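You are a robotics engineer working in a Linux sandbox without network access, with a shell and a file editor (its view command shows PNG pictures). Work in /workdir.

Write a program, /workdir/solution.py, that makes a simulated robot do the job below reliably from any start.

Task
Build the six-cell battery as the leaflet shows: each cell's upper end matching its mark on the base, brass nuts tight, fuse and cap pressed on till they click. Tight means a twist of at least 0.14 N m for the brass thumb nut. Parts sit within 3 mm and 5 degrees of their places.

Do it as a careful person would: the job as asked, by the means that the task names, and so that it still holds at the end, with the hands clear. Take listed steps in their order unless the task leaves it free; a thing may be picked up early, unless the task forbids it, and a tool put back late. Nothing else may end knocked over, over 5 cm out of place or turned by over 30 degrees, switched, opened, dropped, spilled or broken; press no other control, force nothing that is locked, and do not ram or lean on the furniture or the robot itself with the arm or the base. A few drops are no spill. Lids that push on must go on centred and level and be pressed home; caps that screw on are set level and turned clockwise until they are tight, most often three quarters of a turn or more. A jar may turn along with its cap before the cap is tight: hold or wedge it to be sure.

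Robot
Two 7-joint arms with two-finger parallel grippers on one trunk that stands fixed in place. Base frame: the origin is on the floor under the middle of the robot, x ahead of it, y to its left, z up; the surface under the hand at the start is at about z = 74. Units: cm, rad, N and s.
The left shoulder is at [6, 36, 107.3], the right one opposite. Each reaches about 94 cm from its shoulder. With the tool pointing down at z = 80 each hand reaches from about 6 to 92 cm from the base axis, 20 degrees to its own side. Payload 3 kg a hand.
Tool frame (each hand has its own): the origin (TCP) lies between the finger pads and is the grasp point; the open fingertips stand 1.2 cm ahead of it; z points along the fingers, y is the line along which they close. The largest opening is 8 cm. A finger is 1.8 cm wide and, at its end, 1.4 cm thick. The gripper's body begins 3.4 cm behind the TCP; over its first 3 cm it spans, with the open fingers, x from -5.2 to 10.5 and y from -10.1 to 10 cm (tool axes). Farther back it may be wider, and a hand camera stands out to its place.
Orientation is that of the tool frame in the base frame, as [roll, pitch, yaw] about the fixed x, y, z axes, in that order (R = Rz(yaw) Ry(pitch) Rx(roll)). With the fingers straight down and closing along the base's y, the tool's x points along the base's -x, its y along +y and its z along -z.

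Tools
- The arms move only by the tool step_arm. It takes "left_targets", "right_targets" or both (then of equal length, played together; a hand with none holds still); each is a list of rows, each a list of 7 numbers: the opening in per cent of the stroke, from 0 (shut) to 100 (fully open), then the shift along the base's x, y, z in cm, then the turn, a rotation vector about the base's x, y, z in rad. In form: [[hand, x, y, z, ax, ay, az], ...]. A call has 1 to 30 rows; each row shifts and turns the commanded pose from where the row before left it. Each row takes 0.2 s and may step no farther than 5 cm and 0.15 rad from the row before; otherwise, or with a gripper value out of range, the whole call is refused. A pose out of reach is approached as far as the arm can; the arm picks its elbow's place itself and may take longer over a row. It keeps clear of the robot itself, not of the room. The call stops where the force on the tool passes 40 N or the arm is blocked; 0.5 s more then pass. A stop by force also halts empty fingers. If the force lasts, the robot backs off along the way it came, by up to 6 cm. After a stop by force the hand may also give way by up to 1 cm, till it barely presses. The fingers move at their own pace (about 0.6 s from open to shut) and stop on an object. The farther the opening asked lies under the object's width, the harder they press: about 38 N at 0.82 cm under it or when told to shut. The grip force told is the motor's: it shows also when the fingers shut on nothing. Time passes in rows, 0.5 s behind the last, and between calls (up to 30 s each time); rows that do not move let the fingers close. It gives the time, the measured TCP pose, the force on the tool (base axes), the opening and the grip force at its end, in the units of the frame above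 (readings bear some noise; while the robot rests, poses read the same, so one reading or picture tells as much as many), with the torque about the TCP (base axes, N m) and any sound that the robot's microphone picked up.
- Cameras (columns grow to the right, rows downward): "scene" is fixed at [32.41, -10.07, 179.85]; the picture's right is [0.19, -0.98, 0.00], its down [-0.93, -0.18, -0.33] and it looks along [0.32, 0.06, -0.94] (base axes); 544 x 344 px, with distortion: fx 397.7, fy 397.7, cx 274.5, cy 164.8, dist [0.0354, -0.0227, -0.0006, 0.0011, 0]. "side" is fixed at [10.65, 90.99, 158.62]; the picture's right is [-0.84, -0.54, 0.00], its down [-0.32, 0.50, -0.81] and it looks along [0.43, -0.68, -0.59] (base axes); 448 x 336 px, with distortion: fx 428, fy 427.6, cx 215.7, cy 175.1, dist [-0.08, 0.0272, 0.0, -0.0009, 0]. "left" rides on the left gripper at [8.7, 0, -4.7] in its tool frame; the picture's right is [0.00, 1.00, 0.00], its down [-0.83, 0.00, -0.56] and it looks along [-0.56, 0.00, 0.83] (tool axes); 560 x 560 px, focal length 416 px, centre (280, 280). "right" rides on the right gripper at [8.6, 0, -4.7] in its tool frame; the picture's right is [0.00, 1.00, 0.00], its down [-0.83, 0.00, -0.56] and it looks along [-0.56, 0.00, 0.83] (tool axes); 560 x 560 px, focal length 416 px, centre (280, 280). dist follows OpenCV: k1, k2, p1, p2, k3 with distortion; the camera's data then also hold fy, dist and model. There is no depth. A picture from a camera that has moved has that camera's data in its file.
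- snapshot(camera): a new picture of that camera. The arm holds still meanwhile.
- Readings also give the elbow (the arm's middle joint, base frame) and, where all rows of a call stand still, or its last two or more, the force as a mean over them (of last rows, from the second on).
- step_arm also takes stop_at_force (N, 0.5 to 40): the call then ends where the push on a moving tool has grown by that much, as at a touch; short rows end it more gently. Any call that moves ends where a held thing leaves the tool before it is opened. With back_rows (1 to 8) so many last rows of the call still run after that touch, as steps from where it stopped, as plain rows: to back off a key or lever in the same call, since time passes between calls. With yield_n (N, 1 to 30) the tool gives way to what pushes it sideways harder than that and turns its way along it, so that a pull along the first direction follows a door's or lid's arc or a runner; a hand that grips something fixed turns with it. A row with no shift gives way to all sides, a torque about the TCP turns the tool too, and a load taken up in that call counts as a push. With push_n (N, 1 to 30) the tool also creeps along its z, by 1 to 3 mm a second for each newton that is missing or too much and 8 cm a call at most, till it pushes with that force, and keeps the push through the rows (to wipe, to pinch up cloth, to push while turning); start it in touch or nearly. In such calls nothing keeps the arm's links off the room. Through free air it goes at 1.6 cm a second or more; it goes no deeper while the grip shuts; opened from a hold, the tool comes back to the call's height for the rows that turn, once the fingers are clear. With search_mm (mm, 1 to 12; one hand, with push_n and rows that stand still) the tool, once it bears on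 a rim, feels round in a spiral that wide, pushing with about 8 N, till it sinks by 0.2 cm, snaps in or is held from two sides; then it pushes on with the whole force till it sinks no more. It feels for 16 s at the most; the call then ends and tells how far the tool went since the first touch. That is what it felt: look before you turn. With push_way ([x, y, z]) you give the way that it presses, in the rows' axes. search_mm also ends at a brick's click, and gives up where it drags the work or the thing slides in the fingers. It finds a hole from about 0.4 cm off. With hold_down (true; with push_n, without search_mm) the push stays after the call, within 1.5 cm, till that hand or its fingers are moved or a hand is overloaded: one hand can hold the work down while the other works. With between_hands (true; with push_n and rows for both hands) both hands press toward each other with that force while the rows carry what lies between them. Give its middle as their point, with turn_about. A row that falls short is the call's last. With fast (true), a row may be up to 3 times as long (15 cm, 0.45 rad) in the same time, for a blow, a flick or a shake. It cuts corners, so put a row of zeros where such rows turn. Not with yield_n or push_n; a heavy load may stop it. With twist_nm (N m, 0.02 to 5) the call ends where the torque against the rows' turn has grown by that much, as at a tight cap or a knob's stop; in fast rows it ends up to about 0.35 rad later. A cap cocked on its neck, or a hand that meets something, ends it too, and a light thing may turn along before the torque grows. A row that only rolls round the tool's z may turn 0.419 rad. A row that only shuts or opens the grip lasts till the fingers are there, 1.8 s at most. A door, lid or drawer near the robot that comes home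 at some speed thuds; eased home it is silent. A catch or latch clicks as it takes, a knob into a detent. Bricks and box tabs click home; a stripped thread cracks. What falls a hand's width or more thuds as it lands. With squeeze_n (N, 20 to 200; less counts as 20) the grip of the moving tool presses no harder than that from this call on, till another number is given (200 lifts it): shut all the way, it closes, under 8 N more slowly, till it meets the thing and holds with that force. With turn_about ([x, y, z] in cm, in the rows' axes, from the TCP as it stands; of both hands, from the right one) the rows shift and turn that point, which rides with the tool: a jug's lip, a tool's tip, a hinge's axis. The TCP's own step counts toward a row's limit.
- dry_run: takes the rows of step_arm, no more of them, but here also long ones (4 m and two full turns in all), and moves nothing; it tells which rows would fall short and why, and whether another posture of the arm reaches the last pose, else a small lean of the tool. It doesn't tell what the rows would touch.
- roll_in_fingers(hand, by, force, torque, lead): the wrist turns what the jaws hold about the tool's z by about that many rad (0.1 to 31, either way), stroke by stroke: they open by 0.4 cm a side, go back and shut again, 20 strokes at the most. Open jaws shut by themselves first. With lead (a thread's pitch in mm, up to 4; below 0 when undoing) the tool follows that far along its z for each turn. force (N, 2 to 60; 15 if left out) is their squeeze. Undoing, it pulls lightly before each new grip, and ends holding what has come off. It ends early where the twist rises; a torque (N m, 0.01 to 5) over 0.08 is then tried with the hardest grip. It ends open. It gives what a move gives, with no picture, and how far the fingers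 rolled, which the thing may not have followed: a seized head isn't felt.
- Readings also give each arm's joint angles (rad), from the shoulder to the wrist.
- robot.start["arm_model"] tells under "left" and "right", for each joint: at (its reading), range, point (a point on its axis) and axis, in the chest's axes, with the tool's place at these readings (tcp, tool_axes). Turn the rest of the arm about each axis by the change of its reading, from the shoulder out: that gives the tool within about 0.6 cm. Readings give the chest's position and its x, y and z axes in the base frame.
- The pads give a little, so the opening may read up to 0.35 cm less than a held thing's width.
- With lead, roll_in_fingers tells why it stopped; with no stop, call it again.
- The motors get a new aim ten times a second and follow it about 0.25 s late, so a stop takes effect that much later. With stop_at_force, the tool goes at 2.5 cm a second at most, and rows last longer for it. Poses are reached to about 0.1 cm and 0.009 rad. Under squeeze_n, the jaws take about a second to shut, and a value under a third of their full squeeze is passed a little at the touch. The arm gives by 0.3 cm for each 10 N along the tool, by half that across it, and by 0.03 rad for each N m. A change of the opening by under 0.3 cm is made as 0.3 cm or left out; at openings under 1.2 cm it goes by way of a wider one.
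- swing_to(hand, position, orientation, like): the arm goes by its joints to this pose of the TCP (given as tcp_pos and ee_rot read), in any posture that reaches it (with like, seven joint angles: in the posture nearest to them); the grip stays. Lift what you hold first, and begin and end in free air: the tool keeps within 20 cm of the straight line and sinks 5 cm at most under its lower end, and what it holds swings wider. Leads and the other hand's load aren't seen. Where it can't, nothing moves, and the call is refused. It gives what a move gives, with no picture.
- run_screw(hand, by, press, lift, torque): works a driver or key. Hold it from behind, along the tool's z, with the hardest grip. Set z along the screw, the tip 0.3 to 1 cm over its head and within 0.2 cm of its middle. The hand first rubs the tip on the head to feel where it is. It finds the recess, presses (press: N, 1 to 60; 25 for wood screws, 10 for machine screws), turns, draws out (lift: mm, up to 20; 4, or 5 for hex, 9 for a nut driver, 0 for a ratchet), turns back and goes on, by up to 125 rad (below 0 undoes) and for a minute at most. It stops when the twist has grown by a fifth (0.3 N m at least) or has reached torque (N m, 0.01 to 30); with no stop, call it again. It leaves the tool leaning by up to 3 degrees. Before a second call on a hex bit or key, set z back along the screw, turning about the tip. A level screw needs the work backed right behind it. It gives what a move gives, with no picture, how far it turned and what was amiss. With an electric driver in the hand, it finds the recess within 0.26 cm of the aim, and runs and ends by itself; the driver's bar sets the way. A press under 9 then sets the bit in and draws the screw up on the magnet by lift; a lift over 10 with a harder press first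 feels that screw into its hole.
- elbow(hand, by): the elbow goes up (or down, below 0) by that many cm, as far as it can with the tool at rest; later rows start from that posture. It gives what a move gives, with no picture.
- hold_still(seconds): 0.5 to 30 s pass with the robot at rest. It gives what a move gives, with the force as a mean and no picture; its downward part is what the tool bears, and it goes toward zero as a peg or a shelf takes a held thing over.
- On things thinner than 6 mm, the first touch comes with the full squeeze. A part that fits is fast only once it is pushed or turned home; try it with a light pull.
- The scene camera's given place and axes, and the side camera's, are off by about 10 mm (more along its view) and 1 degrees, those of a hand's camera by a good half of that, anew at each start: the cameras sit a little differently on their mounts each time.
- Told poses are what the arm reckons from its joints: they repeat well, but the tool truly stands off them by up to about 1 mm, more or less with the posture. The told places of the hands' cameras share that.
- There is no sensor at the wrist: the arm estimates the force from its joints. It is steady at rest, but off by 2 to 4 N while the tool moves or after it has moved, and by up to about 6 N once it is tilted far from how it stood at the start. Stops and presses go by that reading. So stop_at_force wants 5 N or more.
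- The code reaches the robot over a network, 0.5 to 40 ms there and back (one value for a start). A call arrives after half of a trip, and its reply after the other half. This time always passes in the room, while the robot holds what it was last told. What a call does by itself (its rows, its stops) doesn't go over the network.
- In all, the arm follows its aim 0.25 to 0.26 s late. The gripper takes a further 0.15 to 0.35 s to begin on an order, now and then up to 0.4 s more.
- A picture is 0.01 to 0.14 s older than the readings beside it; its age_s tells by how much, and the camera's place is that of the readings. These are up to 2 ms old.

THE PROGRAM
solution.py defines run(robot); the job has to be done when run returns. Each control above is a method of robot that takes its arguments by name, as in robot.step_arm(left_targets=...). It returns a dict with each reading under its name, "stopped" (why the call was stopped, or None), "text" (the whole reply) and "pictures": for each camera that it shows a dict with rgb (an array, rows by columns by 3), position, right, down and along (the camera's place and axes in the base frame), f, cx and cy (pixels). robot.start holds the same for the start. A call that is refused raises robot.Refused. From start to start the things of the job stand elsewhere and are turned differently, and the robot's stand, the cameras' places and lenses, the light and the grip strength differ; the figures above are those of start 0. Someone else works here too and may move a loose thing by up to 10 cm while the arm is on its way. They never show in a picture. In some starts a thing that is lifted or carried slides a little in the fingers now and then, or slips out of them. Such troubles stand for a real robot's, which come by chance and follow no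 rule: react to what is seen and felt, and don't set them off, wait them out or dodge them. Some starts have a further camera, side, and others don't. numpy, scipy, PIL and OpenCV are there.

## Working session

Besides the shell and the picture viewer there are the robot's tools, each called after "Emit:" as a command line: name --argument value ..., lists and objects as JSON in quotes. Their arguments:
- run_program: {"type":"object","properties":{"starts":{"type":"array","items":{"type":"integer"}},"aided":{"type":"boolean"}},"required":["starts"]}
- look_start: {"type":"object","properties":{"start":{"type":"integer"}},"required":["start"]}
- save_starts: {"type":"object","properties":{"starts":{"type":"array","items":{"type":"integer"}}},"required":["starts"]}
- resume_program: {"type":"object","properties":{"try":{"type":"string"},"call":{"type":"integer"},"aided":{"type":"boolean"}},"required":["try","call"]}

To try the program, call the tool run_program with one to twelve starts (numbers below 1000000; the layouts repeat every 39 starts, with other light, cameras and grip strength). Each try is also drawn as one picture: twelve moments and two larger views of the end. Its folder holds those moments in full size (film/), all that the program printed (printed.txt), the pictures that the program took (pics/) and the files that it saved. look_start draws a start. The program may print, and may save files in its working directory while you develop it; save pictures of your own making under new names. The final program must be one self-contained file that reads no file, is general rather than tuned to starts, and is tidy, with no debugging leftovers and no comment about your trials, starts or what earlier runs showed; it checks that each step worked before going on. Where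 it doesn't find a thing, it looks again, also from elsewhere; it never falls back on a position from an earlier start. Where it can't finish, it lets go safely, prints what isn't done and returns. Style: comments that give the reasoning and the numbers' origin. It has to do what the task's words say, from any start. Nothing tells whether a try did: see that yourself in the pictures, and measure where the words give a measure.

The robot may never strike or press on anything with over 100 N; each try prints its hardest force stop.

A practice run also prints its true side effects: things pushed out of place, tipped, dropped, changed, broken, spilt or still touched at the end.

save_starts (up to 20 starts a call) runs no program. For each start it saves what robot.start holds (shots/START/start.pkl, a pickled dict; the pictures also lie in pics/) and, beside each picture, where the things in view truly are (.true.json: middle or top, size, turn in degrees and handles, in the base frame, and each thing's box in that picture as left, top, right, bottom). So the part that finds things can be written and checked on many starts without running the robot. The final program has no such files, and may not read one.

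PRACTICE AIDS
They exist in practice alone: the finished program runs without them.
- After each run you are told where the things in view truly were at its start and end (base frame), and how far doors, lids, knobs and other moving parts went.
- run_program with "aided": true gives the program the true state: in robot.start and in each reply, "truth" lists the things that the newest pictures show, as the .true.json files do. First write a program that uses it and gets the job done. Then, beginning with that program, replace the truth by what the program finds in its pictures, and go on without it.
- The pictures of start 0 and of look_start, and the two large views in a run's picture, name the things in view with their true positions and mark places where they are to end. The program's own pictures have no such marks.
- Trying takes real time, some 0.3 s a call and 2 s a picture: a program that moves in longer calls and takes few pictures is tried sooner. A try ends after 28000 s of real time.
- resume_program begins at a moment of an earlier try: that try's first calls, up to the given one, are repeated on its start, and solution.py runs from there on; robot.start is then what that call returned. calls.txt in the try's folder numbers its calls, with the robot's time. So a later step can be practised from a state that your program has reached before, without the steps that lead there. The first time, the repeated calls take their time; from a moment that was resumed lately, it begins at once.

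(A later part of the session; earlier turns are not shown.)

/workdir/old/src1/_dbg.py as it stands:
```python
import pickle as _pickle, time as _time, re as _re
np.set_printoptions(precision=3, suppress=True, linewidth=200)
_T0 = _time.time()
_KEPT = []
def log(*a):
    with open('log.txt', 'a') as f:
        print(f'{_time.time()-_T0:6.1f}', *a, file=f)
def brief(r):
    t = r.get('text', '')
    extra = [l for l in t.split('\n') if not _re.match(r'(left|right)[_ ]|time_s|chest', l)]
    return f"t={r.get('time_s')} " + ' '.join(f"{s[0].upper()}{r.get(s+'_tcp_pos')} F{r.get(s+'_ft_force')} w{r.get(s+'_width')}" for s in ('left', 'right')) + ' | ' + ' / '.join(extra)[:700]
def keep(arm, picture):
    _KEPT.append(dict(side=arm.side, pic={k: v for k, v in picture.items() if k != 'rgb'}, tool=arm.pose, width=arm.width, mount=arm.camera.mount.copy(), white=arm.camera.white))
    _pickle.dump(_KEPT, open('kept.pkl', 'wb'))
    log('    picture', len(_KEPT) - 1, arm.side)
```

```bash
            return pick[0] if pick else 20

        return self.best_spot(arm, part, arm.held, arm.width + 1.2, first_cost, judge)

    def awkwardness(self, base):
        """A quick cost for building where a base stands: too far, too near, or hemming parts in."""
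        posts = apply(base.pose, [(x, 0, 0) for x in (-POST_X, POST_X)])
        far = max(distance(post[:2], arm.shoulder[:2]) for post in posts for arm in self.arms)
        ring = (posts[:, None] + 13 * np.array([EX, -EX, EY, -EY])).reshape(-1, 3)
        gaps = [np.linalg.norm(np.maximum(np.abs(apply(inverse(base.pose), part.middle)[:2]) - (9, 0), 0))
                for part in self.loose]
        # Upright fingers reach 80 cm from a shoulder; 4 are kept in hand.
        return (0.6 * max(far - 76, 0) + 0.5 * max(38 - posts[:, 0].min(), 0)
                + 0.5 * max(self.room.leaflets[map_cells(ring)].max() - 6, 0)
                + 0.3 * np.maximum(8 - np.array(gaps), 0).sum())

    def dead_ends(self, base):
        """A slow cost for what could not be done at all with the base standing there."""
        relief, fuse = Relief(self.room, [Part(BUILT[-1], base.pose)]), STEPS[-2]
        held = Grasp(Part(FUSE, np.eye(4)), HOLDS[FUSE][0], 23 * DEG, np.zeros(2)).held
        fuse_fits = any(arm.reaches(fuse.place(base.pose, height, spin) @ inverse(held)) for arm in self.arms
                        for _, spin, height in puts(arm, held, fuse, base.pose, relief))
        relief = Relief(self.room, [base])
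        stuck = [part for part in self.loose if base.gap(part.middle) < 12
                 and not any(self.picks(part, relief, skewed) for skewed in (False, True))]
        return 10 * (len(stuck) + (not fuse_fits))

    def better_site(self):
        """(arm, grasp, tool pose) for moving the base to a handier place, or None if it may stay."""
        base = self.battery
        staying = self.awkwardness(base) + self.dead_ends(base)
        if staying < 1.5 * self.DETOUR:
            return None

        def first_cost(other):
            move = difference(base.pose, other.pose)
            return self.awkwardness(other) + 0.06 * np.linalg.norm(move[:2]) + 0.5 * abs(move[5])

        options = []
        for cost, arm, grasp in self.picks(base, self.relief(base), False)[:3]:
            spot = arm.reaches(grasp.tool) and self.best_spot(
                arm, base, grasp.held, grasp.opening, first_cost, self.dead_ends)
            if spot and cost + spot[0] + 0.5 * self.DETOUR < staying:
                options.append((cost + spot[0], arm, grasp, spot[1]))
        return min(options, key=lambda option: option[0])[1:] if options else None

    def hemmed_in(self):
        """The loose parts that the hand could hardly get at once the battery is built."""
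        relief = Relief(self.room, [Part(BUILT[-1], self.battery.pose)])
        return [part for part in self.loose if part.kind not in (LINK, BLACK) and self.battery.gap(part.middle) < 12
                and not any(cost < 2 * self.DETOUR for cost, _, _ in self.picks(part, relief, False)[:1])]
'''
s=s.replace("2 * np.arccos(np.clip(-tool[2, 2], -1, 1))","2 * lean_of(tool)")
a=s.index('def picks(arms'); b=s.index('class Step:')
s=s[:a]+s[b:]
open(p,'w').write(s)

p='/workdir/src/f_arm.py'; s=open(p).read()
s=s.replace('''def yaw_and_lean(axes):
    swing = np.cross(-EZ, axes[:, 2])
    lean = unit(swing) * np.arccos(np.clip(-axes[2, 2], -1, 1))
''','''def lean_of(tool):
    return np.pi - tilt_of(tool)


def yaw_and_lean(axes):
    lean = unit(np.array([axes[1, 2], -axes[0, 2], 0])) * lean_of(axes)
''')
open(p,'w').write(s)

p='/workdir/src/e_room.py'; s=open(p).read()
a=s.index('        for part in parts:\n            under'); b=s.index('class Relief')
s=s[:a]+'''        bare = paint_maps(views, 'table', [0])[0] > 0.55
        for part in parts:
            under = np.full(MAP_SIZE, 99, np.float32)
            np.minimum.at(under, map_cells(part.points), part.points[:, 2] - TABLE)
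            clutter = np.minimum(clutter, cv2.erode(under, disc(1.8)))
            if tilt_of(part.pose) < 2 * DEG and part.pose[2, 3] < TABLE + 0.3:
                bare |= cv2.erode(under, disc(1.2)) < 99
        self.clutter = clutter.astype(np.float32)
        # The floor may look like the table, which is 59 cm deep up to the leaflets' feet.
        depth = MAP_XY[self.leaflets > 0][:, 0].min() - MAP_XY[..., 0]
        bare &= (self.clutter < 0.5) & (depth > 0) & (depth < 54)
        self.bare = cv2.morphologyEx(bare.astype(np.uint8), cv2.MORPH_CLOSE, disc(0.6)) > 0


'''+s[b:]
open(p,'w').write(s)

p='/workdir/src/d_find.py'; s=open(p).read()
a=s.index('def other_guesses'); b=s.index('def match(')
s=s[:a]+'''def starting_poses(kind, guess):
    """Where to start a fit: level, as guessed, a shelf higher or lower, turned, or leaning on some edge."""
    flat = level(apply(guess, kind.middle), yaw_of(guess)) @ pose(-kind.middle)
    guesses = [guess] if tilt_of(guess) < 0.02 else [guess, flat][::1 if kind.long else -1]
    guesses += [shifted(flat, EZ * z) for z in (-0.6, 0.6) if flat[2, 3] + z > TABLE - 0.4]
    if kind in (LINK, BLACK, GREY, BOARD, COVER):
        guesses += [about_middle(kind, flat, EX * roll) for roll in (0.3, -0.3, 0.6, -0.6)]
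    if kind in (CAP, FUSE):
        guesses += [about_middle(kind, flat, EZ * yaw) for yaw in (0.8, -0.8, 1.6)]
    if kind in (CAP, FUSE, NUT):
        guesses += [about_middle(kind, flat, turn(EZ * bearing) @ EX * 0.5) for bearing in np.arange(6) * np.pi / 3]
    return guesses


'''+s[b:]
s=s.replace("for start in [guess, *other_guesses(kind, guess)][:None if thorough else 1]:","for start in starting_poses(kind, guess)[:None if thorough else 1]:")
open(p,'w').write(s)
E
cat > src/h_job.py <<'E'
# ---------------------------------------------------------------------------
# Handling: looking, taking, setting down
# ---------------------------------------------------------------------------

# The left camera's places (x, y) and the tool's lean for looking the bench over; the right
# ones are mirrored. From 42 cm up, they show every place from several sides.
SURVEY = [(36, 32, 4), (36, 18, 4), (36, 4, 4), (46, 4, -18), (46, 18, -18), (46, 32, -18),
          (62, 32, -18), (62, 18, -18), (62, 4, -18)]
# Each further survey looks from a little elsewhere: a shift, and a turn.
ELSEWHERE = [((0, 0, 0), 0), ((4, 6, -4), -20), ((-2, -5, -6), 15), ((6, 10, 2), 30)]


def camera_at(place, yaw, pitch):
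    axes = tool_axes(yaw, lean_toward(yaw, pitch))
    return pose(place - axes @ CAMERA[:3, 3], axes)


def marks_agree(views, base):
    """Whether the marks on the base read as the leaflet has them: red for plus, black for minus."""
    area = block_points((-0.75, 0.75), (MARK_Y - 0.3, MARK_Y + 0.3), (1, 1), 0.15)
    for x, kind in zip(CELL_X, MARKS):
        points = apply(base, area + (x, 0, 0))
        colours = np.hstack([view.colours(view.project(points)[None])[:, view.sees(points)] for view in views])
        if not colours.size or (likeness(colours, 'red').sum() > likeness(colours, 'black').sum()) != (kind is PLUS):
            return False
    return True


class Handling:
    def __init__(self, robot):
        self.rig = Rig(robot)
        self.arms = [Arm(self.rig, side) for side in ('left', 'right')]
        self.bench = Bench(self.arms)
        self.surveys, self.done = 0, 0

    def park(self, arm):
        if distance(arm.aim[:3, 3], arm.home[:3, 3]) > 1:
            # 100 is over everything, even with a cell in the hand.
            arm.move(at_height(arm.aim, max(arm.aim[2, 3], 100)), arm.home)

    def go(self, arm, target):
        """Up, across and down to the target, or to the lowest place over it that is 1.5 cm clear."""
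        for other in self.arms:
            if other is not arm:
                self.park(other)
        relief = self.bench.relief(arm.load)
        heights = np.maximum(relief.wide, relief.clutter)
        points = np.vstack([HAND, finger_points(arm.opening)])
        if arm.load:
            points = np.vstack([points, apply(arm.held, arm.load.kind.surface[::10])])

        def lack(tool):
            return max(1.5 - headroom(heights, apply(tool, points)), 0)

        target = shifted(target, lack(target) * EZ)
        if distance(arm.aim[:2, 3], target[:2, 3]) > 15 and arm.load is not self.bench.battery:
            # On a long way, keep over a standing cell's height: one may have been moved.
            heights = np.maximum(heights, 7.6)
        for top in np.arange(min(arm.aim[2, 3], target[2, 3]), 112, 1.0):
            up, over = (at_height(end, max(end[2, 3], top)) for end in (arm.aim, target))
            if not any(lack(tool) > 0.05 for tool in [up, *arm.path(up, over, 1.5)]):
                break
        # A row's pause at each corner keeps the arm from cutting it.
        corners = [corner for corner, end in ((up, arm.aim), (over, target)) if corner[2, 3] > end[2, 3] + 0.01] * 2
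        arm.move(*sorted(corners, key=lambda corner: corner is over), target)

    def views_from(self, arm, tool, spread):
        """Two views, from spread cm to both sides of a tool pose, the nearer one first."""
        places = [tool @ pose((0, y, 0)) for y in (-spread, spread)]
        views = []
        for place in sorted(places, key=lambda place: distance(place[:3, 3], arm.aim[:3, 3])):
            # At the end of its reach the arm looks from a little nearer.
            inward = unit((arm.shoulder - place[:3, 3]) * (1, 1, 0))
            self.go(arm, shifted(place, inward * max(1.5 - arm.reach_left(place), 0)))
            views.append(arm.look())
        return views

    def calibrate(self, arm, views):
        """Learn a camera's white and its mount's error from views all round the base."""
        camera = arm.camera
        camera.white = table_colour([view.rgb for view in views])

        def fitted(guess, views):
            camera.mount = np.eye(4)
            where, share = fit(BASE.shape, views, guess, [1, 1, 0.3, 0.003, 0.003, 0.1],
                               (1.5, 1, 0.5, 0.25, 0.1, 0.05), with_mount=True)
            return where, share * painted_share(BASE, views, where)

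        camera.mount = np.eye(4)
        guesses = [guess for guess, _ in proposals(BASE, views, 1)]
        if not guesses:
            raise Trouble('the base was not found')
        middle = guesses[0][:3, 3] + 3 * EZ
        # Turning the wrist shows the mount's error across the tool, leaning it the error along it.
        stands = [(0, 26), (-24, 30), (14, 34), (-12, 24), (-30, 26), (0, 36), (-34, 34)]
        close = []
        for k, wrist in enumerate((-145, -100, -50, 0, 50, 100, 145)[::arm.sign]):
            for pitch, span in stands[k % 3:] + stands[:k % 3]:
                tool = camera_at(middle, arm.bearing(middle) + (wrist - 45 * arm.sign) * DEG, pitch * DEG)
                tool = shifted(tool, -span * (tool @ CAMERA)[:3, 2])
                hand = apply(tool, np.vstack([HAND, TIP * EZ]))
                # The room isn't mapped yet, so the hand stays high and well short of the leaflets.
                if arm.might_reach(tool) and hand[:, 2].min() > 89 and np.all(hand[:, 0] < 58 + hand[:, 2] / 4):
                    arm.move(tool)
                    close.append(arm.look())
                    break
        views = close + best_views(BASE, views, guesses[0])
        guess = max((guesses[0], guesses[0] @ level((0, 0, 0), np.pi)), key=lambda guess: fitted(guess, views)[1])
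        where, score = fitted(guess, views)
        worst = min(painted_share(BASE, [view], where) for view in close)
        log('CAL', arm.side, len(close), round(score, 2), round(worst, 2), difference(np.eye(4), camera.mount), marks_agree(views, where))  #DBG
        if score < BASE.floor or worst < 0.4 or not marks_agree(views, where):
            raise Trouble('the base did not look the same from all sides')
        camera.calibrated = True

    def survey(self, placed=()):
        """Look the whole bench over. placed are parts that may be on the battery, as steps."""
        shift, yaw = ELSEWHERE[self.surveys % len(ELSEWHERE)]
        self.surveys += 1
        views, bench = [], self.bench
        for arm in self.arms[::-1]:
            self.park(arm)
        for arm in self.arms:
            own = []
            if not arm.load:
                arm.opening = STROKE
            for x, y, pitch in SURVEY:
                arm.move(camera_at(np.add((x, y, 116), shift) * (1, arm.sign, 1), arm.sign * yaw * DEG, pitch * DEG))
                own.append(arm.look())
            if not arm.camera.calibrated:
                self.calibrate(arm, own)
            self.park(arm)
            views += own
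        log('SURVEYED')  #DBG
        known = search(BUILT[self.done], views, 1, [])
        if not known:
            raise Trouble('the base was not found')
        bench.battery = known[0]
        known += [Part(step.kind, step.place(known[0].pose, step.seat)) for step in placed]
        bench.loose = []
        for kind in KIT:
            count = sum(step.kind is kind for step in STEPS[self.done:])
            count -= sum(bool(arm.load) and arm.load.kind is kind for arm in self.arms)
            bench.loose += search(kind, views, count, known + bench.loose) if count else []
        bench.room = Room(views, known + bench.loose)
        report(self)  #DBG

    def inspect(self, arm, grasp):
        """Measure a part from close by."""
        part, bench = grasp.part, self.bench
        arm.opening = max(grasp.opening, 6)
        views = self.views_from(arm, grasp.tool @ pose((0, 0, -9)), 4)
        others = [other for other in (bench.battery, *bench.loose) if other is not part]
        where, score = match(part.kind, views, part.pose, 0.6, hiding(others, part.middle))
        log('INSPECT', part.kind.name, round(score, 2), where[:3, 3], round(tilt_of(where) / DEG), difference(part.pose, where))  #DBG
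        if score < part.kind.floor:
            raise Trouble(f'the {part.kind.name} is no longer where it was')
        part.pose, part.inspected = where, True

    def take(self, arm, grasp):
        part = grasp.part
        before = grasp.tool @ pose((0, 0, -3))
        arm.opening = grasp.opening
        self.go(arm, before)
        if not arm.move(before, stop_at_force=8):
            self.bench.blocked.append(apply(grasp.tool, (0, 2, TIP)))
            raise Trouble(f'the hand did not get to the {part.kind.name}')
        # One more look, from so near that little can change before the fingers shut.
        view = arm.look()
        where, share = fit(part.kind.shape, [view], part.pose, [0.2, 0.2, 0.003, 0.001, 0.001, 0.01],
                           (0.2, 0.1, 0.05), frame=level(part.middle, 0))
        score = share * painted_share(part.kind, [view], where)
        log('TAKE', arm.side, part.kind.name, round(score, 2), 'cost', round(grasp.cost, 1), 'lean', round(lean_of(grasp.tool) / DEG), grasp.square, difference(part.pose, where))  #DBG
        if score < 0.5 * part.kind.floor:
            raise Trouble(f'the {part.kind.name} is no longer where it was')
        tool = shifted(grasp.tool, apply(where, part.kind.middle) - part.middle)
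        if not arm.move(tool, pace=1, stop_at_force=7):
            if distance(arm.pose[:3, 3], tool[:3, 3]) > 0.35:
                self.bench.blocked += list(apply(tool, [(0, y, TIP) for y in (-2, 2)]))
                arm.move(before)
                raise Trouble(f'the fingers met something beside the {part.kind.name}')
            arm.move(arm.aim @ pose((0, 0, -0.1)))
        as_it_lay = inverse(arm.pose) @ where
        width = arm.grip(0, squeeze_n=200)
        log('GRIP', width, grasp.width)  #DBG
        # Held by two edges, a part reads wider; the pads give by up to 0.35.
        if not max(grasp.width - 0.5, 0.25) < width < grasp.width + 0.8:
            arm.grip(grasp.opening)
            arm.move(before)
            raise Trouble(f'the fingers did not get hold of the {part.kind.name}')
        # The jaws centre the part between them; along them it stays where it was.
        off = apply(as_it_lay, part.kind.middle) - apply(grasp.held, part.kind.middle)
        arm.load, arm.held = part, shifted(grasp.held, off * (1, 0, 1) * grasp.square)
        if part is not self.bench.battery:
            self.bench.loose.remove(part)
            # Slowly, until a cell is out of its rack.
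            arm.move(shifted(arm.aim, 3.5 * EZ), pace=1.2)
            self.measure_load(arm, as_it_lay)

    def measure_load(self, arm, *other_guesses):
        """See how the part sits in the fingers. Gives the view, with the part hiding what is behind it."""
        view, kind = arm.look(past_load=False), arm.load.kind
        pads = view.tool @ pose((0, 0, 0.6))

        def fitted(held, spread):
            where, share = fit(kind.shape, [view], view.tool @ held, spread, (0.3, 0.15, 0.07, 0.04), frame=pads)
            return inverse(view.tool) @ where, share * painted_share(kind, [view], where)

        # Between flat pads a part can slide along them and swing about the line of closing.
        slid = [pose((x, 0, 0.6 + z), turn(swing * EY)) @ pose((0, 0, -0.6)) @ arm.held
                for swing in (0, 0.12, -0.12, 0.3, -0.3, 0.6, -0.6) for x, z in ((0, 0), (0, 0.5), (0.5, 0), (-0.5, 0))]
        held, score = arm.held, 0.0
        for k, guess in enumerate([slid[0], *other_guesses, *slid[1:]]):
            askew = 0.1 if 0 < k <= len(other_guesses) else 0.01
            held, score = max((held, score), fitted(guess, [0.3, 0.1, 0.3, askew, 0.1, askew]), key=lambda fit: fit[1])
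            if score > 1.5 * kind.floor:
                break
        change = inverse(arm.held @ pose(kind.middle)) @ held @ pose(kind.middle)
        log('HELD', kind.name, round(score, 2), k, difference(np.eye(4), change))  #DBG
        if score < 0.6 * kind.floor:
            raise Trouble(f'the {kind.name} could not be made out in the fingers')
        if kind in (NUT, CAP, FUSE) and np.linalg.norm(change[:3, 3]) < 0.25 and tilt_of(change) < 5 * DEG:
            # One view tells a small part's distance and lean poorly; if it hasn't slid, they are known better.
            held = fitted(arm.held, [0.2, 0.05, 0.002, 0.001, 0.001, 0.001 if kind is NUT else 0.02])[0]
        arm.held = held
        view.solids += Part(kind, view.tool @ held).solids()
        return view

    def let_go(self, arm):
        arm.load = None
        arm.grip(arm.width + 1.3)
        arm.move(shifted(arm.aim, 3 * EZ), pace=1.5)

    def set_down(self, arm, tool):
        part = arm.load
        self.go(arm, tool)
        if part is not self.bench.battery:
            # It may have slid on the way; then the tool is put where that leaves the part as planned.
            before = arm.held
            self.measure_load(arm)
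            low = [apply(tool @ held, part.kind.corners)[:, 2].min() for held in (before, arm.held)]
            tool = shifted(tool, max(low[0] - low[1], 0) * EZ)
        arm.move(shifted(tool, 0.05 * EZ), pace=0.5, stop_at_force=6)
        middle = apply(arm.pose @ arm.held, part.kind.middle)
        part.pose = level((*middle[:2], TABLE), yaw_of(arm.pose @ arm.held)) @ pose(-part.kind.middle * (1, 1, 0))
        part.inspected = False
        log('DOWN', part.kind.name, part.pose[:3, 3], round(yaw_of(part.pose) / DEG))  #DBG
        if part is not self.bench.battery:
            self.bench.loose.append(part)
        self.let_go(arm)
E
cat > src/i_build.py <<'E'
# ---------------------------------------------------------------------------
# Building the battery
# ---------------------------------------------------------------------------

# The posts' thread moves a nut by this much for each turn; a stroke uses most of the wrist's range.
PITCH, NUT_STROKE = 0.08, 300 * DEG
# The task asks for 0.14 N m; half as much again allows for the robot's estimate of it.
TIGHT = 0.22
# Where a part is aimed, along and across the battery, when it didn't go in: twice as measured, then
# off by most of the 1 mm that the holes' chamfers catch.
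AIMS = [(0, 0), (0, 0), (0.08, 0), (-0.08, 0), (0, 0.08), (0, -0.08)]


class Job(Handling):
    def __init__(self, robot):
        super().__init__(robot)
        # Whether the bench has to be looked over, and whether this step's part has been let go in its place.
        self.stale, self.released = True, False
        self.tight = False

    def locate(self, views, hidden_by=()):
        """Measure the battery. Once the cover is on, it is the top that matters, not the base."""
        battery = self.bench.battery
        covered = any(step.kind is COVER for step in STEPS[:self.done])
        shape = [prism for prism in battery.kind.shape if prism.high > 8.9 or not covered]
        hidden_by = [*hidden_by, *hiding(self.bench.loose, battery.middle)]
        guess = level(battery.pose[:3, 3], yaw_of(battery.pose))
        where, share = fit(shape, views, guess, [0.5, 0.5, 0.3, 0.01, 0.01, 0.05], (0.6, 0.3, 0.15, 0.07, 0.05),
                           hidden_by, guess @ pose((0, 0, 9 * covered)))
        score = share * painted_share(battery.kind, views, where, hidden_by)
        log('LOCATE', len(views), round(share, 2), round(score, 2), where[:3, 3], difference(battery.pose, where))  #DBG
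        if score < battery.kind.floor:
            raise Trouble('the battery is no longer where it was')
        battery.pose = where

    def height_of(self, step, where):
        """How high the higher foot of a part stands over the base's underside."""
        return apply(inverse(self.bench.battery.pose), step.feet(where))[:, 2].max()

    def put_on(self, arm, step):
        """Put the part in the hand in its place. False if that can't be done as it is held."""
        battery = self.bench.battery
        for aim in AIMS:
            put = self.bench.best_put(arm, step)
            log('PUT', arm.side, step.kind.name, aim, put)  #DBG
            if not put:
                return False
            spin, release = put

            def tool_at(z):
                return step.place(battery.pose @ pose((*aim, 0)), z, spin) @ inverse(arm.held)

            over = max(step.mouth, POST_TOP) + 1.0
            views = self.views_from(arm, tool_at(over) @ pose((0, 0, -2.5)), 6)
            self.locate(views)
            self.go(arm, tool_at(over))
            self.measure_load(arm)
            arm.move(tool_at(over))
            if not arm.move(tool_at(step.mouth + 0.45), pace=1, stop_at_force=8):
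                continue
            # Part and battery are now in one picture, so the camera's errors are the same for both.
            self.locate([*views, self.measure_load(arm)])
            arm.settle(tool_at(step.mouth + 0.45), step.feet(arm.held))
            log('AT', apply(inverse(battery.pose), step.feet(arm.pose @ arm.held)).ravel())  #DBG
            # The arm gives by 0.03 cm for each newton, so it is aimed that much past the seat.
            last = release if release > step.seat else step.seat - 0.03 * step.force - 0.1
            first = step.mouth - 2 * step.bite if step.kind.long else last
            self.rig.heard = ''
            arm.move(shifted(arm.aim, (first - step.mouth - 0.45) * EZ), pace=0.2, stop_at_force=step.force)
            # A strip that has missed a post swings in the fingers with hardly any force, so look.
            self.measure_load(arm)
            height = self.height_of(step, arm.pose @ arm.held)
            log('IN', round(height, 2), 'snap' in self.rig.heard)  #DBG
            if height < step.mouth - step.bite:
                if step.kind.long:
                    now = self.height_of(step, arm.aim @ arm.held)
                    arm.move(shifted(arm.aim, (last - now) * EZ), pace=0.5, stop_at_force=step.force)
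                    log('DOWN TO', round(self.height_of(step, arm.pose @ arm.held), 2))  #DBG
                self.released = True
                if step.kind is NUT:
                    self.run_down(arm, step)
                else:
                    self.let_go(arm)
                return True
            arm.move(shifted(arm.aim, 1.5 * EZ), pace=0.5)
        return False

    def over_battery(self, step, z, arm=None, yaws=(0, 1, 2, 3), x=None):
        """The handiest arm and upright tool pose at a height over a step's place, clear of the posts."""
        battery, relief = self.bench.battery.pose, self.bench.relief()
        options = []
        for other, k in itertools.product(self.arms, yaws):
            place = apply(battery, (step.x if x is None else x, 0, z))
            tool = pose(place, tool_axes(yaw_of(battery) + k * np.pi / 2))
            if other.might_reach(tool) and headroom(relief.wide, apply(tool, HAND)) > 0.1:
                turn_to = abs(other.wrist_turn(tool) - other.wrist_turn(other.aim))
                parked = distance(other.aim[:3, 3], other.home[:3, 3]) < 1
                options.append((strain(other, tool) + 0.1 * turn_to + parked, other, tool))
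        if not options:
            raise Trouble(f'no hand can get over the {step.kind.name}')
        return min(options, key=lambda option: option[0])[1:]

    def seen_on(self, step):
        """The pose in which this step's part is seen on the battery, or None."""
        battery, kind = self.bench.battery, step.kind
        arm, tool = self.over_battery(step, max(step.seat, 5) + 9.5, yaws=(1, 3) if kind in (FUSE, CAP) else (0, 2))
        arm.opening = STROKE
        views = self.views_from(arm, tool, 6)
        self.locate(views, Part(kind, step.place(battery.pose, step.seat)).solids())
        hidden_by = [prism.solid(battery.pose, -0.06) for prism in battery.kind.shape]
        best = None, 0.0
        for z in np.arange(step.seat, step.mouth + 0.1, 0.4):
            guess = step.place(battery.pose, z)
            where, share = fit(kind.shape, views, guess, [0.1, 0.1, 0.3, 0.02, 0.05, 0.02 if kind.alike else 0.001],
                               (0.25, 0.12, 0.06), hidden_by, guess @ inverse(step.upright))
            best = max(best, (where, share * painted_share(kind, views, where, hidden_by)), key=lambda fit: fit[1])
            if best[1] > 1.7 * kind.floor:
                break
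        log('SEEN', kind.name, round(best[1], 2), best[0] is not None and apply(inverse(battery.pose), step.feet(best[0])).ravel())  #DBG
        return best[0] if best[1] > 0.6 * kind.floor else None

    def press(self, step, where, force):
        """Push a part home with the shut fingertips, a strip at its higher end."""
        feet = apply(inverse(self.bench.battery.pose), step.feet(where))
        x = 4 * np.sign(feet[feet[:, 2].argmax(), 0]) if step.kind.long else step.x
        x = FUSE_X if step.kind is BOARD and x > 0 else x
        top = max(prism.high for prism in step.shape if np.abs(prism.points[:, 0] - x).min() < 1.1)
        arm, tool = self.over_battery(step, top + TIP, yaws=(1, 3) if step.kind in (FUSE, CAP) else (0, 2), x=x)
        above = shifted(tool, (feet[:, 2].max() - step.seat + 0.8) * EZ)
        arm.opening = 0
        self.go(arm, above)
        arm.move(above, stop_at_force=8)
        arm.move(shifted(tool, -(0.03 * force + 0.1) * EZ), pace=0.2, stop_at_force=force)
        log('PRESSED', force, round(arm.pose[2, 3] - tool[2, 3], 2), 'snap' in self.rig.heard)  #DBG
        arm.move(above)

    def check(self, step):
        """Whether this step's part is in its place, after pressing it home if need be."""
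        for force in (20, 28, 34, None):
            where = self.seen_on(step)
            if where is None:
                return False
            over = self.height_of(step, where) - step.seat
            # A nut is tightened later, and the next strip pushes the link strip down.
            seated = over < {NUT: 0.8, LINK: 2.0}.get(step.kind, 0.22)
            if seated and (step.kind not in (FUSE, CAP) or 'snap' in self.rig.heard or force is None):
                return True
            if force:
                self.press(step, where, force)
        raise Failure(f'the {step.kind.name} stays {over:.1f} cm over its seat')

    def see_nut(self, arm, guess):
        """The nut between the open fingers: the middle of its underside."""
        view = arm.look()
        where, share = fit(NUT.shape, [view], guess, [0.2, 0.2, 0.1, 0.003, 0.003, 0.001], (0.25, 0.12, 0.05, 0.03))
        score = share * painted_share(NUT, [view], where)
        log('NUT', round(score, 2), apply(inverse(self.bench.battery.pose), where[:3, 3]))  #DBG
        if score < 0.6 * NUT.floor:
            raise Trouble('the nut is not where it was')
        return where[:3, 3]

    def run_down(self, arm, step):
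        """Turn the nut in the fingers down its post, but not tight: one tight nut alone would
        lever the other end of the stack up."""
        def roll(angle, **options):
            # A row that only rolls the tool may turn 0.419 rad.
            count = int(abs(angle) / 0.41) + 1
            return arm.follow([arm.aim @ level((0, 0, 0), angle * (k + 1) / count) for k in range(count)], **options)

        nut, starts = (arm.pose @ arm.held)[:3, 3], []
        floor = apply(self.bench.battery.pose, (step.x, 0, step.seat))[2]
        lead = PITCH * NUT_STROKE / (2 * np.pi)
        arm.load = None
        for stroke in range(1, 13):
            # 4 N from above make the thread catch.
            arm.move(shifted(arm.aim, -0.12 * EZ))
            free = roll(NUT_STROKE, twist_nm=0.3)
            arm.grip(3.0)
            nut = self.see_nut(arm, pose(nut - lead * EZ))
            # One picture gives the height to about a stroke's lead, so the last few are averaged.
            starts.append(nut[2] + stroke * lead)
            height = np.mean(starts[-3:]) - stroke * lead
            log('STROKE', stroke, free, round(nut[2] - floor, 3), round(height - floor, 3), arm.reading('wrist_torque'))  #DBG
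            if not free or height - floor < 2 * lead or QUICK:
                break
            arm.move(pose((*nut[:2], height + 1.4), arm.aim[:3, :3]))
            roll(arm.wrist_turn(arm.aim) - 150 * DEG)
            arm.grip(0, squeeze_n=20)
        arm.move(shifted(arm.aim, 3 * EZ), pace=1.5)

    def tighten(self, step):
        where = self.seen_on(step)
        if where is None:
            raise Trouble('a nut was not seen on its post')
        arm, tool = self.over_battery(step, step.seat + 1.4)
        tool = pose(where[:3, 3] + 1.4 * EZ, tool_axes(arm.bearing(tool[:3, 3]) - arm.sign * 45 * DEG))
        arm.opening = 3.0
        self.go(arm, tool)
        arm.move(tool, pace=1, stop_at_force=8)
        for _ in range(4):
            nut = self.see_nut(arm, pose(arm.pose[:3, 3] - 1.4 * EZ))
            arm.settle(pose(nut + 1.4 * EZ, tool[:3, :3]), np.zeros((1, 3)), 0.05)
            reply = self.rig.call('roll_in_fingers', hand=arm.side, by=16, force=15, torque=TIGHT, lead=10 * PITCH)
            arm.aim, arm.opening = arm.pose, arm.width
            if 'twist' in reply['text']:
                arm.move(shifted(arm.aim, 3 * EZ), pace=1.5)
                return
        raise Trouble('a nut did not come tight')

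    def tighten_nuts(self):
        # The second nut settles the stack, so the first is gone over again.
        first, second = [step for step in STEPS if step.kind is NUT]
        for step in (second, first, second)[:0 if QUICK else 3]:
            self.tighten(step)
        self.tight = True
        return True

    def fetch(self, step, parts):
        """One move toward having one of the parts in a hand."""
        pick = self.bench.next_pick(step, parts)
        if not pick:
            raise Trouble(f'there is no way to take the {parts[0].kind.name}')
        _, arm, grasp = pick
        log('PICK', round(pick[0], 2), arm.side, grasp.part.kind.name)  #DBG
        if grasp.part.inspected:
            self.take(arm, grasp)
        else:
            self.inspect(arm, grasp)

    def set_aside(self, arm, step):
        spot = self.bench.staging_spot(arm, step)
        if not spot:
            raise Trouble(f'there is no room to set the {arm.load.kind.name} down')
        log('STAGE', round(spot[0], 2))  #DBG
        self.set_down(arm, spot[1])

    def holder(self):
        return next((arm for arm in self.arms if arm.load), None)

    def place_base(self):
        """One move toward having the base where both hands can work on it. True when it is."""
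        site = self.bench.better_site()
        if site and not site[1].part.inspected:
            self.inspect(*site[:2])
            return False
        if site:
            arm, grasp, tool = site
            self.take(arm, grasp)
            try:
                self.set_down(arm, tool)
            finally:
                self.stale = True
        return True

    def clear_site(self):
        """One move toward having no part so near the base that the battery would hem it in."""
        if self.holder():
            self.set_aside(self.holder(), None)
            return False
        parts = [part for part in self.bench.hemmed_in() if self.bench.any_pick(part, self.bench.relief(part))]
        if parts:
            self.fetch(None, parts)
        return not parts

    def advance(self):
        """One move toward the next step's part being in its place. True when it is."""
        step, arm = STEPS[self.done], self.holder()
        if self.released:
            if not self.check(step):
                self.released = False
                raise Trouble(f'the {step.kind.name} did not stay in its place')
            self.done, self.released = self.done + 1, False
            self.bench.battery.kind = BUILT[self.done]
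            truth(self, step.kind.name)  #DBG
            return True
        if not arm:
            parts = [part for part in self.bench.loose if part.kind is step.kind]
            if not parts:
                raise Trouble(f'the {step.kind.name} was not found')
            self.fetch(step, parts)
        elif arm.load.kind is not step.kind or not self.put_on(arm, step):
            self.set_aside(arm, step)
        return False

    def persist(self, move):
        """Repeat a move until it says that it is done, looking the bench over after any trouble."""
        troubles = []
        for _ in range(30):
            try:
                if self.stale:
                    self.survey(STEPS[self.done:][:self.released])
                    self.stale = False
                if move():
                    return
            except Trouble as trouble:
                log('TROUBLE', trouble)  #DBG
                truth(self, 'all')  #DBG
                self.stale = True
                troubles.append(str(trouble))
                if len(troubles) > 5:
                    break
        raise Failure(troubles[-1] if troubles else 'the moves led nowhere')

    def build(self):
        self.persist(self.place_base)
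        self.persist(self.clear_site)
        for step in STEPS:
            if step.kind is FUSE:
                self.persist(self.tighten_nuts)
            self.persist(self.advance)

    def withdraw(self):
        """Set down whatever a hand still holds, and take both hands well clear."""
        for arm in self.arms:
            spot = arm.load and self.bench.staging_spot(arm, None)
            if spot:
                self.set_down(arm, spot[1])
            self.park(arm)
E
cat > src/z_run.py <<'E'
def run(robot):
    job = Job(robot)
    try:
        job.build()
        print('The battery is built.')
    except (Failure, robot.Refused) as failure:
        left = [step.kind.name for step in STEPS[job.done:]] + ['tightening the nuts'] * (not job.tight)
        print(f'Stopped because {failure}. Not done: {", ".join(left)}.')
    job.withdraw()
    truth(job, 'all')  #DBG
E
python3 - <<'E'
p='/workdir/src/f_arm.py'; s=open(p).read()
s=s.replace('''class Rig:''','''class Failure(Exception):
    """The job can't be finished."""


class Rig:''')
open(p,'w').write(s)
p='/workdir/src/b_vision.py'; s=open(p).read()
s=s.replace('''        self.white = np.full(3, 160, np.float32)
''','''        self.white = np.full(3, 160, np.float32)
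        self.calibrated = False
''')
open(p,'w').write(s)
p='/workdir/src/_dbg.py'; s=open(p).read()
s=s.rstrip()+'''
QUICK = False
def report(job):
    b = job.bench
    log('FOUND', ' '.join(f"{p.kind.name[:5]}{np.round(p.middle,1)}t{tilt_of(p.pose)/DEG:.0f}s{getattr(p,'score',0):.2f}" for p in (b.battery, *b.loose)))
    _pickle.dump(dict(parts=[(p.kind.name, p.pose) for p in (b.battery, *b.loose)], room=b.room.__dict__,
                      cameras={a.side: (a.camera.mount, a.camera.white) for a in job.arms}), open(f'bench{job.surveys}.pkl', 'wb'))
def truth(job, word):
    r = job.rig.robot.snapshot(camera='scene')
    if 'truth' in r:
        log('TRUTH', ' '.join(f"{t['name'].replace('battery ','').replace('lithium ','').replace('brass thumb ','')}{t['centre']}y{t['yaw']:.0f}t{t['tilt']}" for t in r['truth'] if word == 'all' or word.split()[-1] in t['name'] or 'base' in t['name']))
'''
open(p,'w').write(s)
E
cat > exp/s2.py <<'E'
def run(robot):
    job=Job(robot)
    job.persist(lambda: True)
    b=job.bench
    log('AWK',b.awkwardness(b.battery),b.dead_ends(b.battery))
    truth(job,'all')
E
python3 build.py exp/s2.py; sed -i 's/^exec(.*/exec("".join(open(f).read() for f in sorted(glob.glob("\/workdir\/src\/[a-y]_*.py"))))\nQUICK=False\ndef log(*a): pass/' dev.py; head -5 dev.py; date
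```

```text
1914 lines
import glob,pickle,json,sys,os
exec("".join(open(f).read() for f in sorted(glob.glob("/workdir/src/[a-y]_*.py"))))
QUICK=False
def log(*a): pass
from mont import mont
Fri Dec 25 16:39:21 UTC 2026
```

Emit:
run_program --starts '[53,54]' --aided true

```text
start 53: the program ran to its end; ended at 112 s after 69 calls; force stops 0; side effects: none; picture: runs/022_start53/film.png
truly, at the start (base frame, cm): battery base middle [66.4, 2.3, 79.4], turned -8.0 degrees; link strip middle [58.6, 25.5, 75.7], turned -87.0 degrees; black cell holder middle [70.8, 28.7, 75.7], turned 86.0 degrees; grey cell holder middle [44.0, 1.0, 74.6], turned -1.0 degrees; contact board middle [45.0, 19.4, 75.4], turned -177.0 degrees; battery cover middle [45.4, 33.9, 74.5], turned 72.0 degrees; lithium cell middle [74.2, -27.1, 77.5], turned 19.0 degrees; lithium cell middle [67.0, -15.1, 78.1], turned -83.0 degrees; lithium cell middle [83.5, -23.4, 77.5], turned -45.0 degrees; lithium cell middle [71.5, -9.3, 78.1], turned -83.0 degrees; lithium cell middle [39.0, -16.7, 77.5], turned 35.0 degrees; lithium cell middle [67.6, -20.3, 78.1], turned -83.0 degrees; brass thumb nut middle [78.7, -13.9, 74.6], turned -15.0 degrees; brass thumb nut middle [38.2, -24.3, 74.6], turned -107.0 degrees; purple fuse middle [51.3, -7.4, 74.6], turned 176.0 degrees; red socket cap middle [54.7, -18.7, 75.4], turned -169.0 degrees
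truly, at the end (base frame, cm): battery base middle [66.4, 2.3, 79.4], turned -8.0 degrees; link strip middle [58.6, 25.5, 75.7], turned -87.0 degrees; black cell holder middle [70.8, 28.7, 75.7], turned 86.0 degrees; grey cell holder middle [44.0, 1.0, 74.6], turned -1.0 degrees; contact board middle [45.0, 19.4, 75.4], turned -177.0 degrees; battery cover middle [45.4, 33.9, 74.5], turned 72.0 degrees; lithium cell middle [74.2, -27.1, 77.5], turned 19.0 degrees; lithium cell middle [67.0, -15.1, 78.1], turned -83.0 degrees; lithium cell middle [83.5, -23.4, 77.5], turned -45.0 degrees; lithium cell middle [71.5, -9.3, 78.1], turned -83.0 degrees; lithium cell middle [39.0, -16.7, 77.5], turned 35.0 degrees; lithium cell middle [67.6, -20.3, 78.1], turned -83.0 degrees; brass thumb nut middle [78.7, -13.9, 74.6], turned -15.0 degrees; brass thumb nut middle [38.2, -24.3, 74.6], turned -107.0 degrees; purple fuse middle [51.3, -7.4, 74.6], turned 176.0 degrees; red socket cap middle [54.7, -18.7, 75.4], turned -169.0 degrees

start 54: the program ran to its end; ended at 111 s after 71 calls; force stops 0; side effects: none; picture: runs/022_start54/film.png
truly, at the start (base frame, cm): battery base middle [61.8, 11.8, 79.4], turned -18.0 degrees; link strip middle [60.3, 32.2, 75.7], turned -91.0 degrees; black cell holder middle [72.3, 32.1, 76.0], turned -91.0 degrees; grey cell holder middle [34.9, 26.1, 74.6], turned 91.0 degrees; contact board middle [78.3, 32.0, 76.4], turned -91.0 degrees; battery cover middle [66.3, 32.2, 75.9], turned -91.0 degrees; lithium cell middle [69.5, -20.4, 77.5], turned -159.0 degrees; lithium cell middle [70.6, -4.5, 78.1], turned -88.0 degrees; lithium cell middle [68.6, -26.1, 77.5], turned 117.0 degrees; lithium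 cell middle [75.6, 0.9, 78.1], turned -88.0 degrees; lithium cell middle [44.5, 6.8, 77.5], turned 106.0 degrees; lithium cell middle [70.8, -9.7, 78.1], turned -88.0 degrees; brass thumb nut middle [78.8, 11.5, 74.6], turned -57.0 degrees; brass thumb nut middle [46.6, -6.9, 74.6], turned 5.0 degrees; purple fuse middle [44.9, 26.6, 74.4], turned 111.0 degrees; red socket cap middle [59.3, -17.0, 75.1], turned 94.0 degrees
truly, at the end (base frame, cm): battery base middle [61.8, 11.8, 79.4], turned -18.0 degrees; link strip middle [60.3, 32.2, 75.7], turned -91.0 degrees; black cell holder middle [72.3, 32.1, 76.0], turned -91.0 degrees; grey cell holder middle [34.9, 26.1, 74.6], turned 91.0 degrees; contact board middle [78.3, 32.0, 76.4], turned -91.0 degrees; battery cover middle [66.3, 32.2, 75.9], turned -91.0 degrees; lithium cell middle [69.5, -20.4, 77.5], turned -159.0 degrees; lithium cell middle [70.6, -4.5, 78.1], turned -88.0 degrees; lithium cell middle [68.6, -26.1, 77.5], turned 117.0 degrees; lithium cell middle [75.6, 0.9, 78.1], turned -88.0 degrees; lithium cell middle [44.5, 6.8, 77.5], turned 106.0 degrees; lithium cell middle [70.8, -9.7, 78.1], turned -88.0 degrees; brass thumb nut middle [78.8, 11.5, 74.6], turned -57.0 degrees; brass thumb nut middle [46.6, -6.9, 74.6], turned 5.0 degrees; purple fuse middle [44.9, 26.6, 74.4], turned 111.0 degrees; red socket cap middle [59.3, -17.0, 75.1], turned 94.0 degrees
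```

```bash
cd /workdir && wc -l src/*.py && cat build.py && ./lg 022_start53 | grep -E "CAL|FOUND|AWK|TRUTH|TROUBLE" | cut -c1-220 | head -60
```

```text
   25 src/_dbg.py
   83 src/a_geometry.py
  324 src/b_vision.py
   82 src/c_parts.py
  165 src/d_find.py
   96 src/e_room.py
  207 src/f_arm.py
  342 src/g_plan.py
  250 src/h_job.py
  318 src/i_build.py
   10 src/z_run.py
 1902 total
import sys,glob
# python3 build.py [experiment.py] [--final]
final='--final' in sys.argv
args=[a for a in sys.argv[1:] if not a.startswith('--')]
parts=[open(f).read() for f in sorted(glob.glob('/workdir/src/[a-y]_*.py'))]
tail="".join(open(a).read() for a in args) if args else open('/workdir/src/z_run.py').read()
if not final: parts.insert(1,open('/workdir/src/_dbg.py').read())
s=''.join(p.rstrip('\n')+'\n\n\n' for p in parts)+tail
if final: s=''.join(l for l in s.splitlines(True) if not l.rstrip().endswith('#DBG'))
open('/workdir/solution.py','w').write(s)
compile(s,'solution.py','exec'); print(len(s.splitlines()),'lines')
  25.5 CAL left 7 0.78 0.97 [ 0.75   0.026 -0.687 -0.013  0.003  0.008] True
  49.5 CAL right 7 0.77 0.93 [ 0.563 -0.34  -0.418 -0.004 -0.004 -0.005] True
  71.3 FOUND base[66.4  2.2 74.9]t0s0.71 plus [ 83.6 -23.4  77.7]t0s0.57 plus [ 74.3 -27.1  77.6]t0s0.53 plus [ 39.1 -16.7  77.6]t0s0.37 minus[ 67.7 -20.3  78.3]t0s0.34 minus[71.6 -9.3 78.3]t0s0.33 minus[ 67.  -15.1  78.
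  71.4 AWK 3.014298803082852 10
  76.2 TRUTH base[66.4, 2.3, 79.4]y-8t0 link strip[58.6, 25.5, 75.7]y-87t0 black cell holder[70.8, 28.7, 75.7]y86t3 grey cell holder[44.0, 1.0, 74.6]y-1t0 contact board[45.0, 19.4, 75.4]y-177t2 cover[45.4, 33.9, 74.5]y72
```

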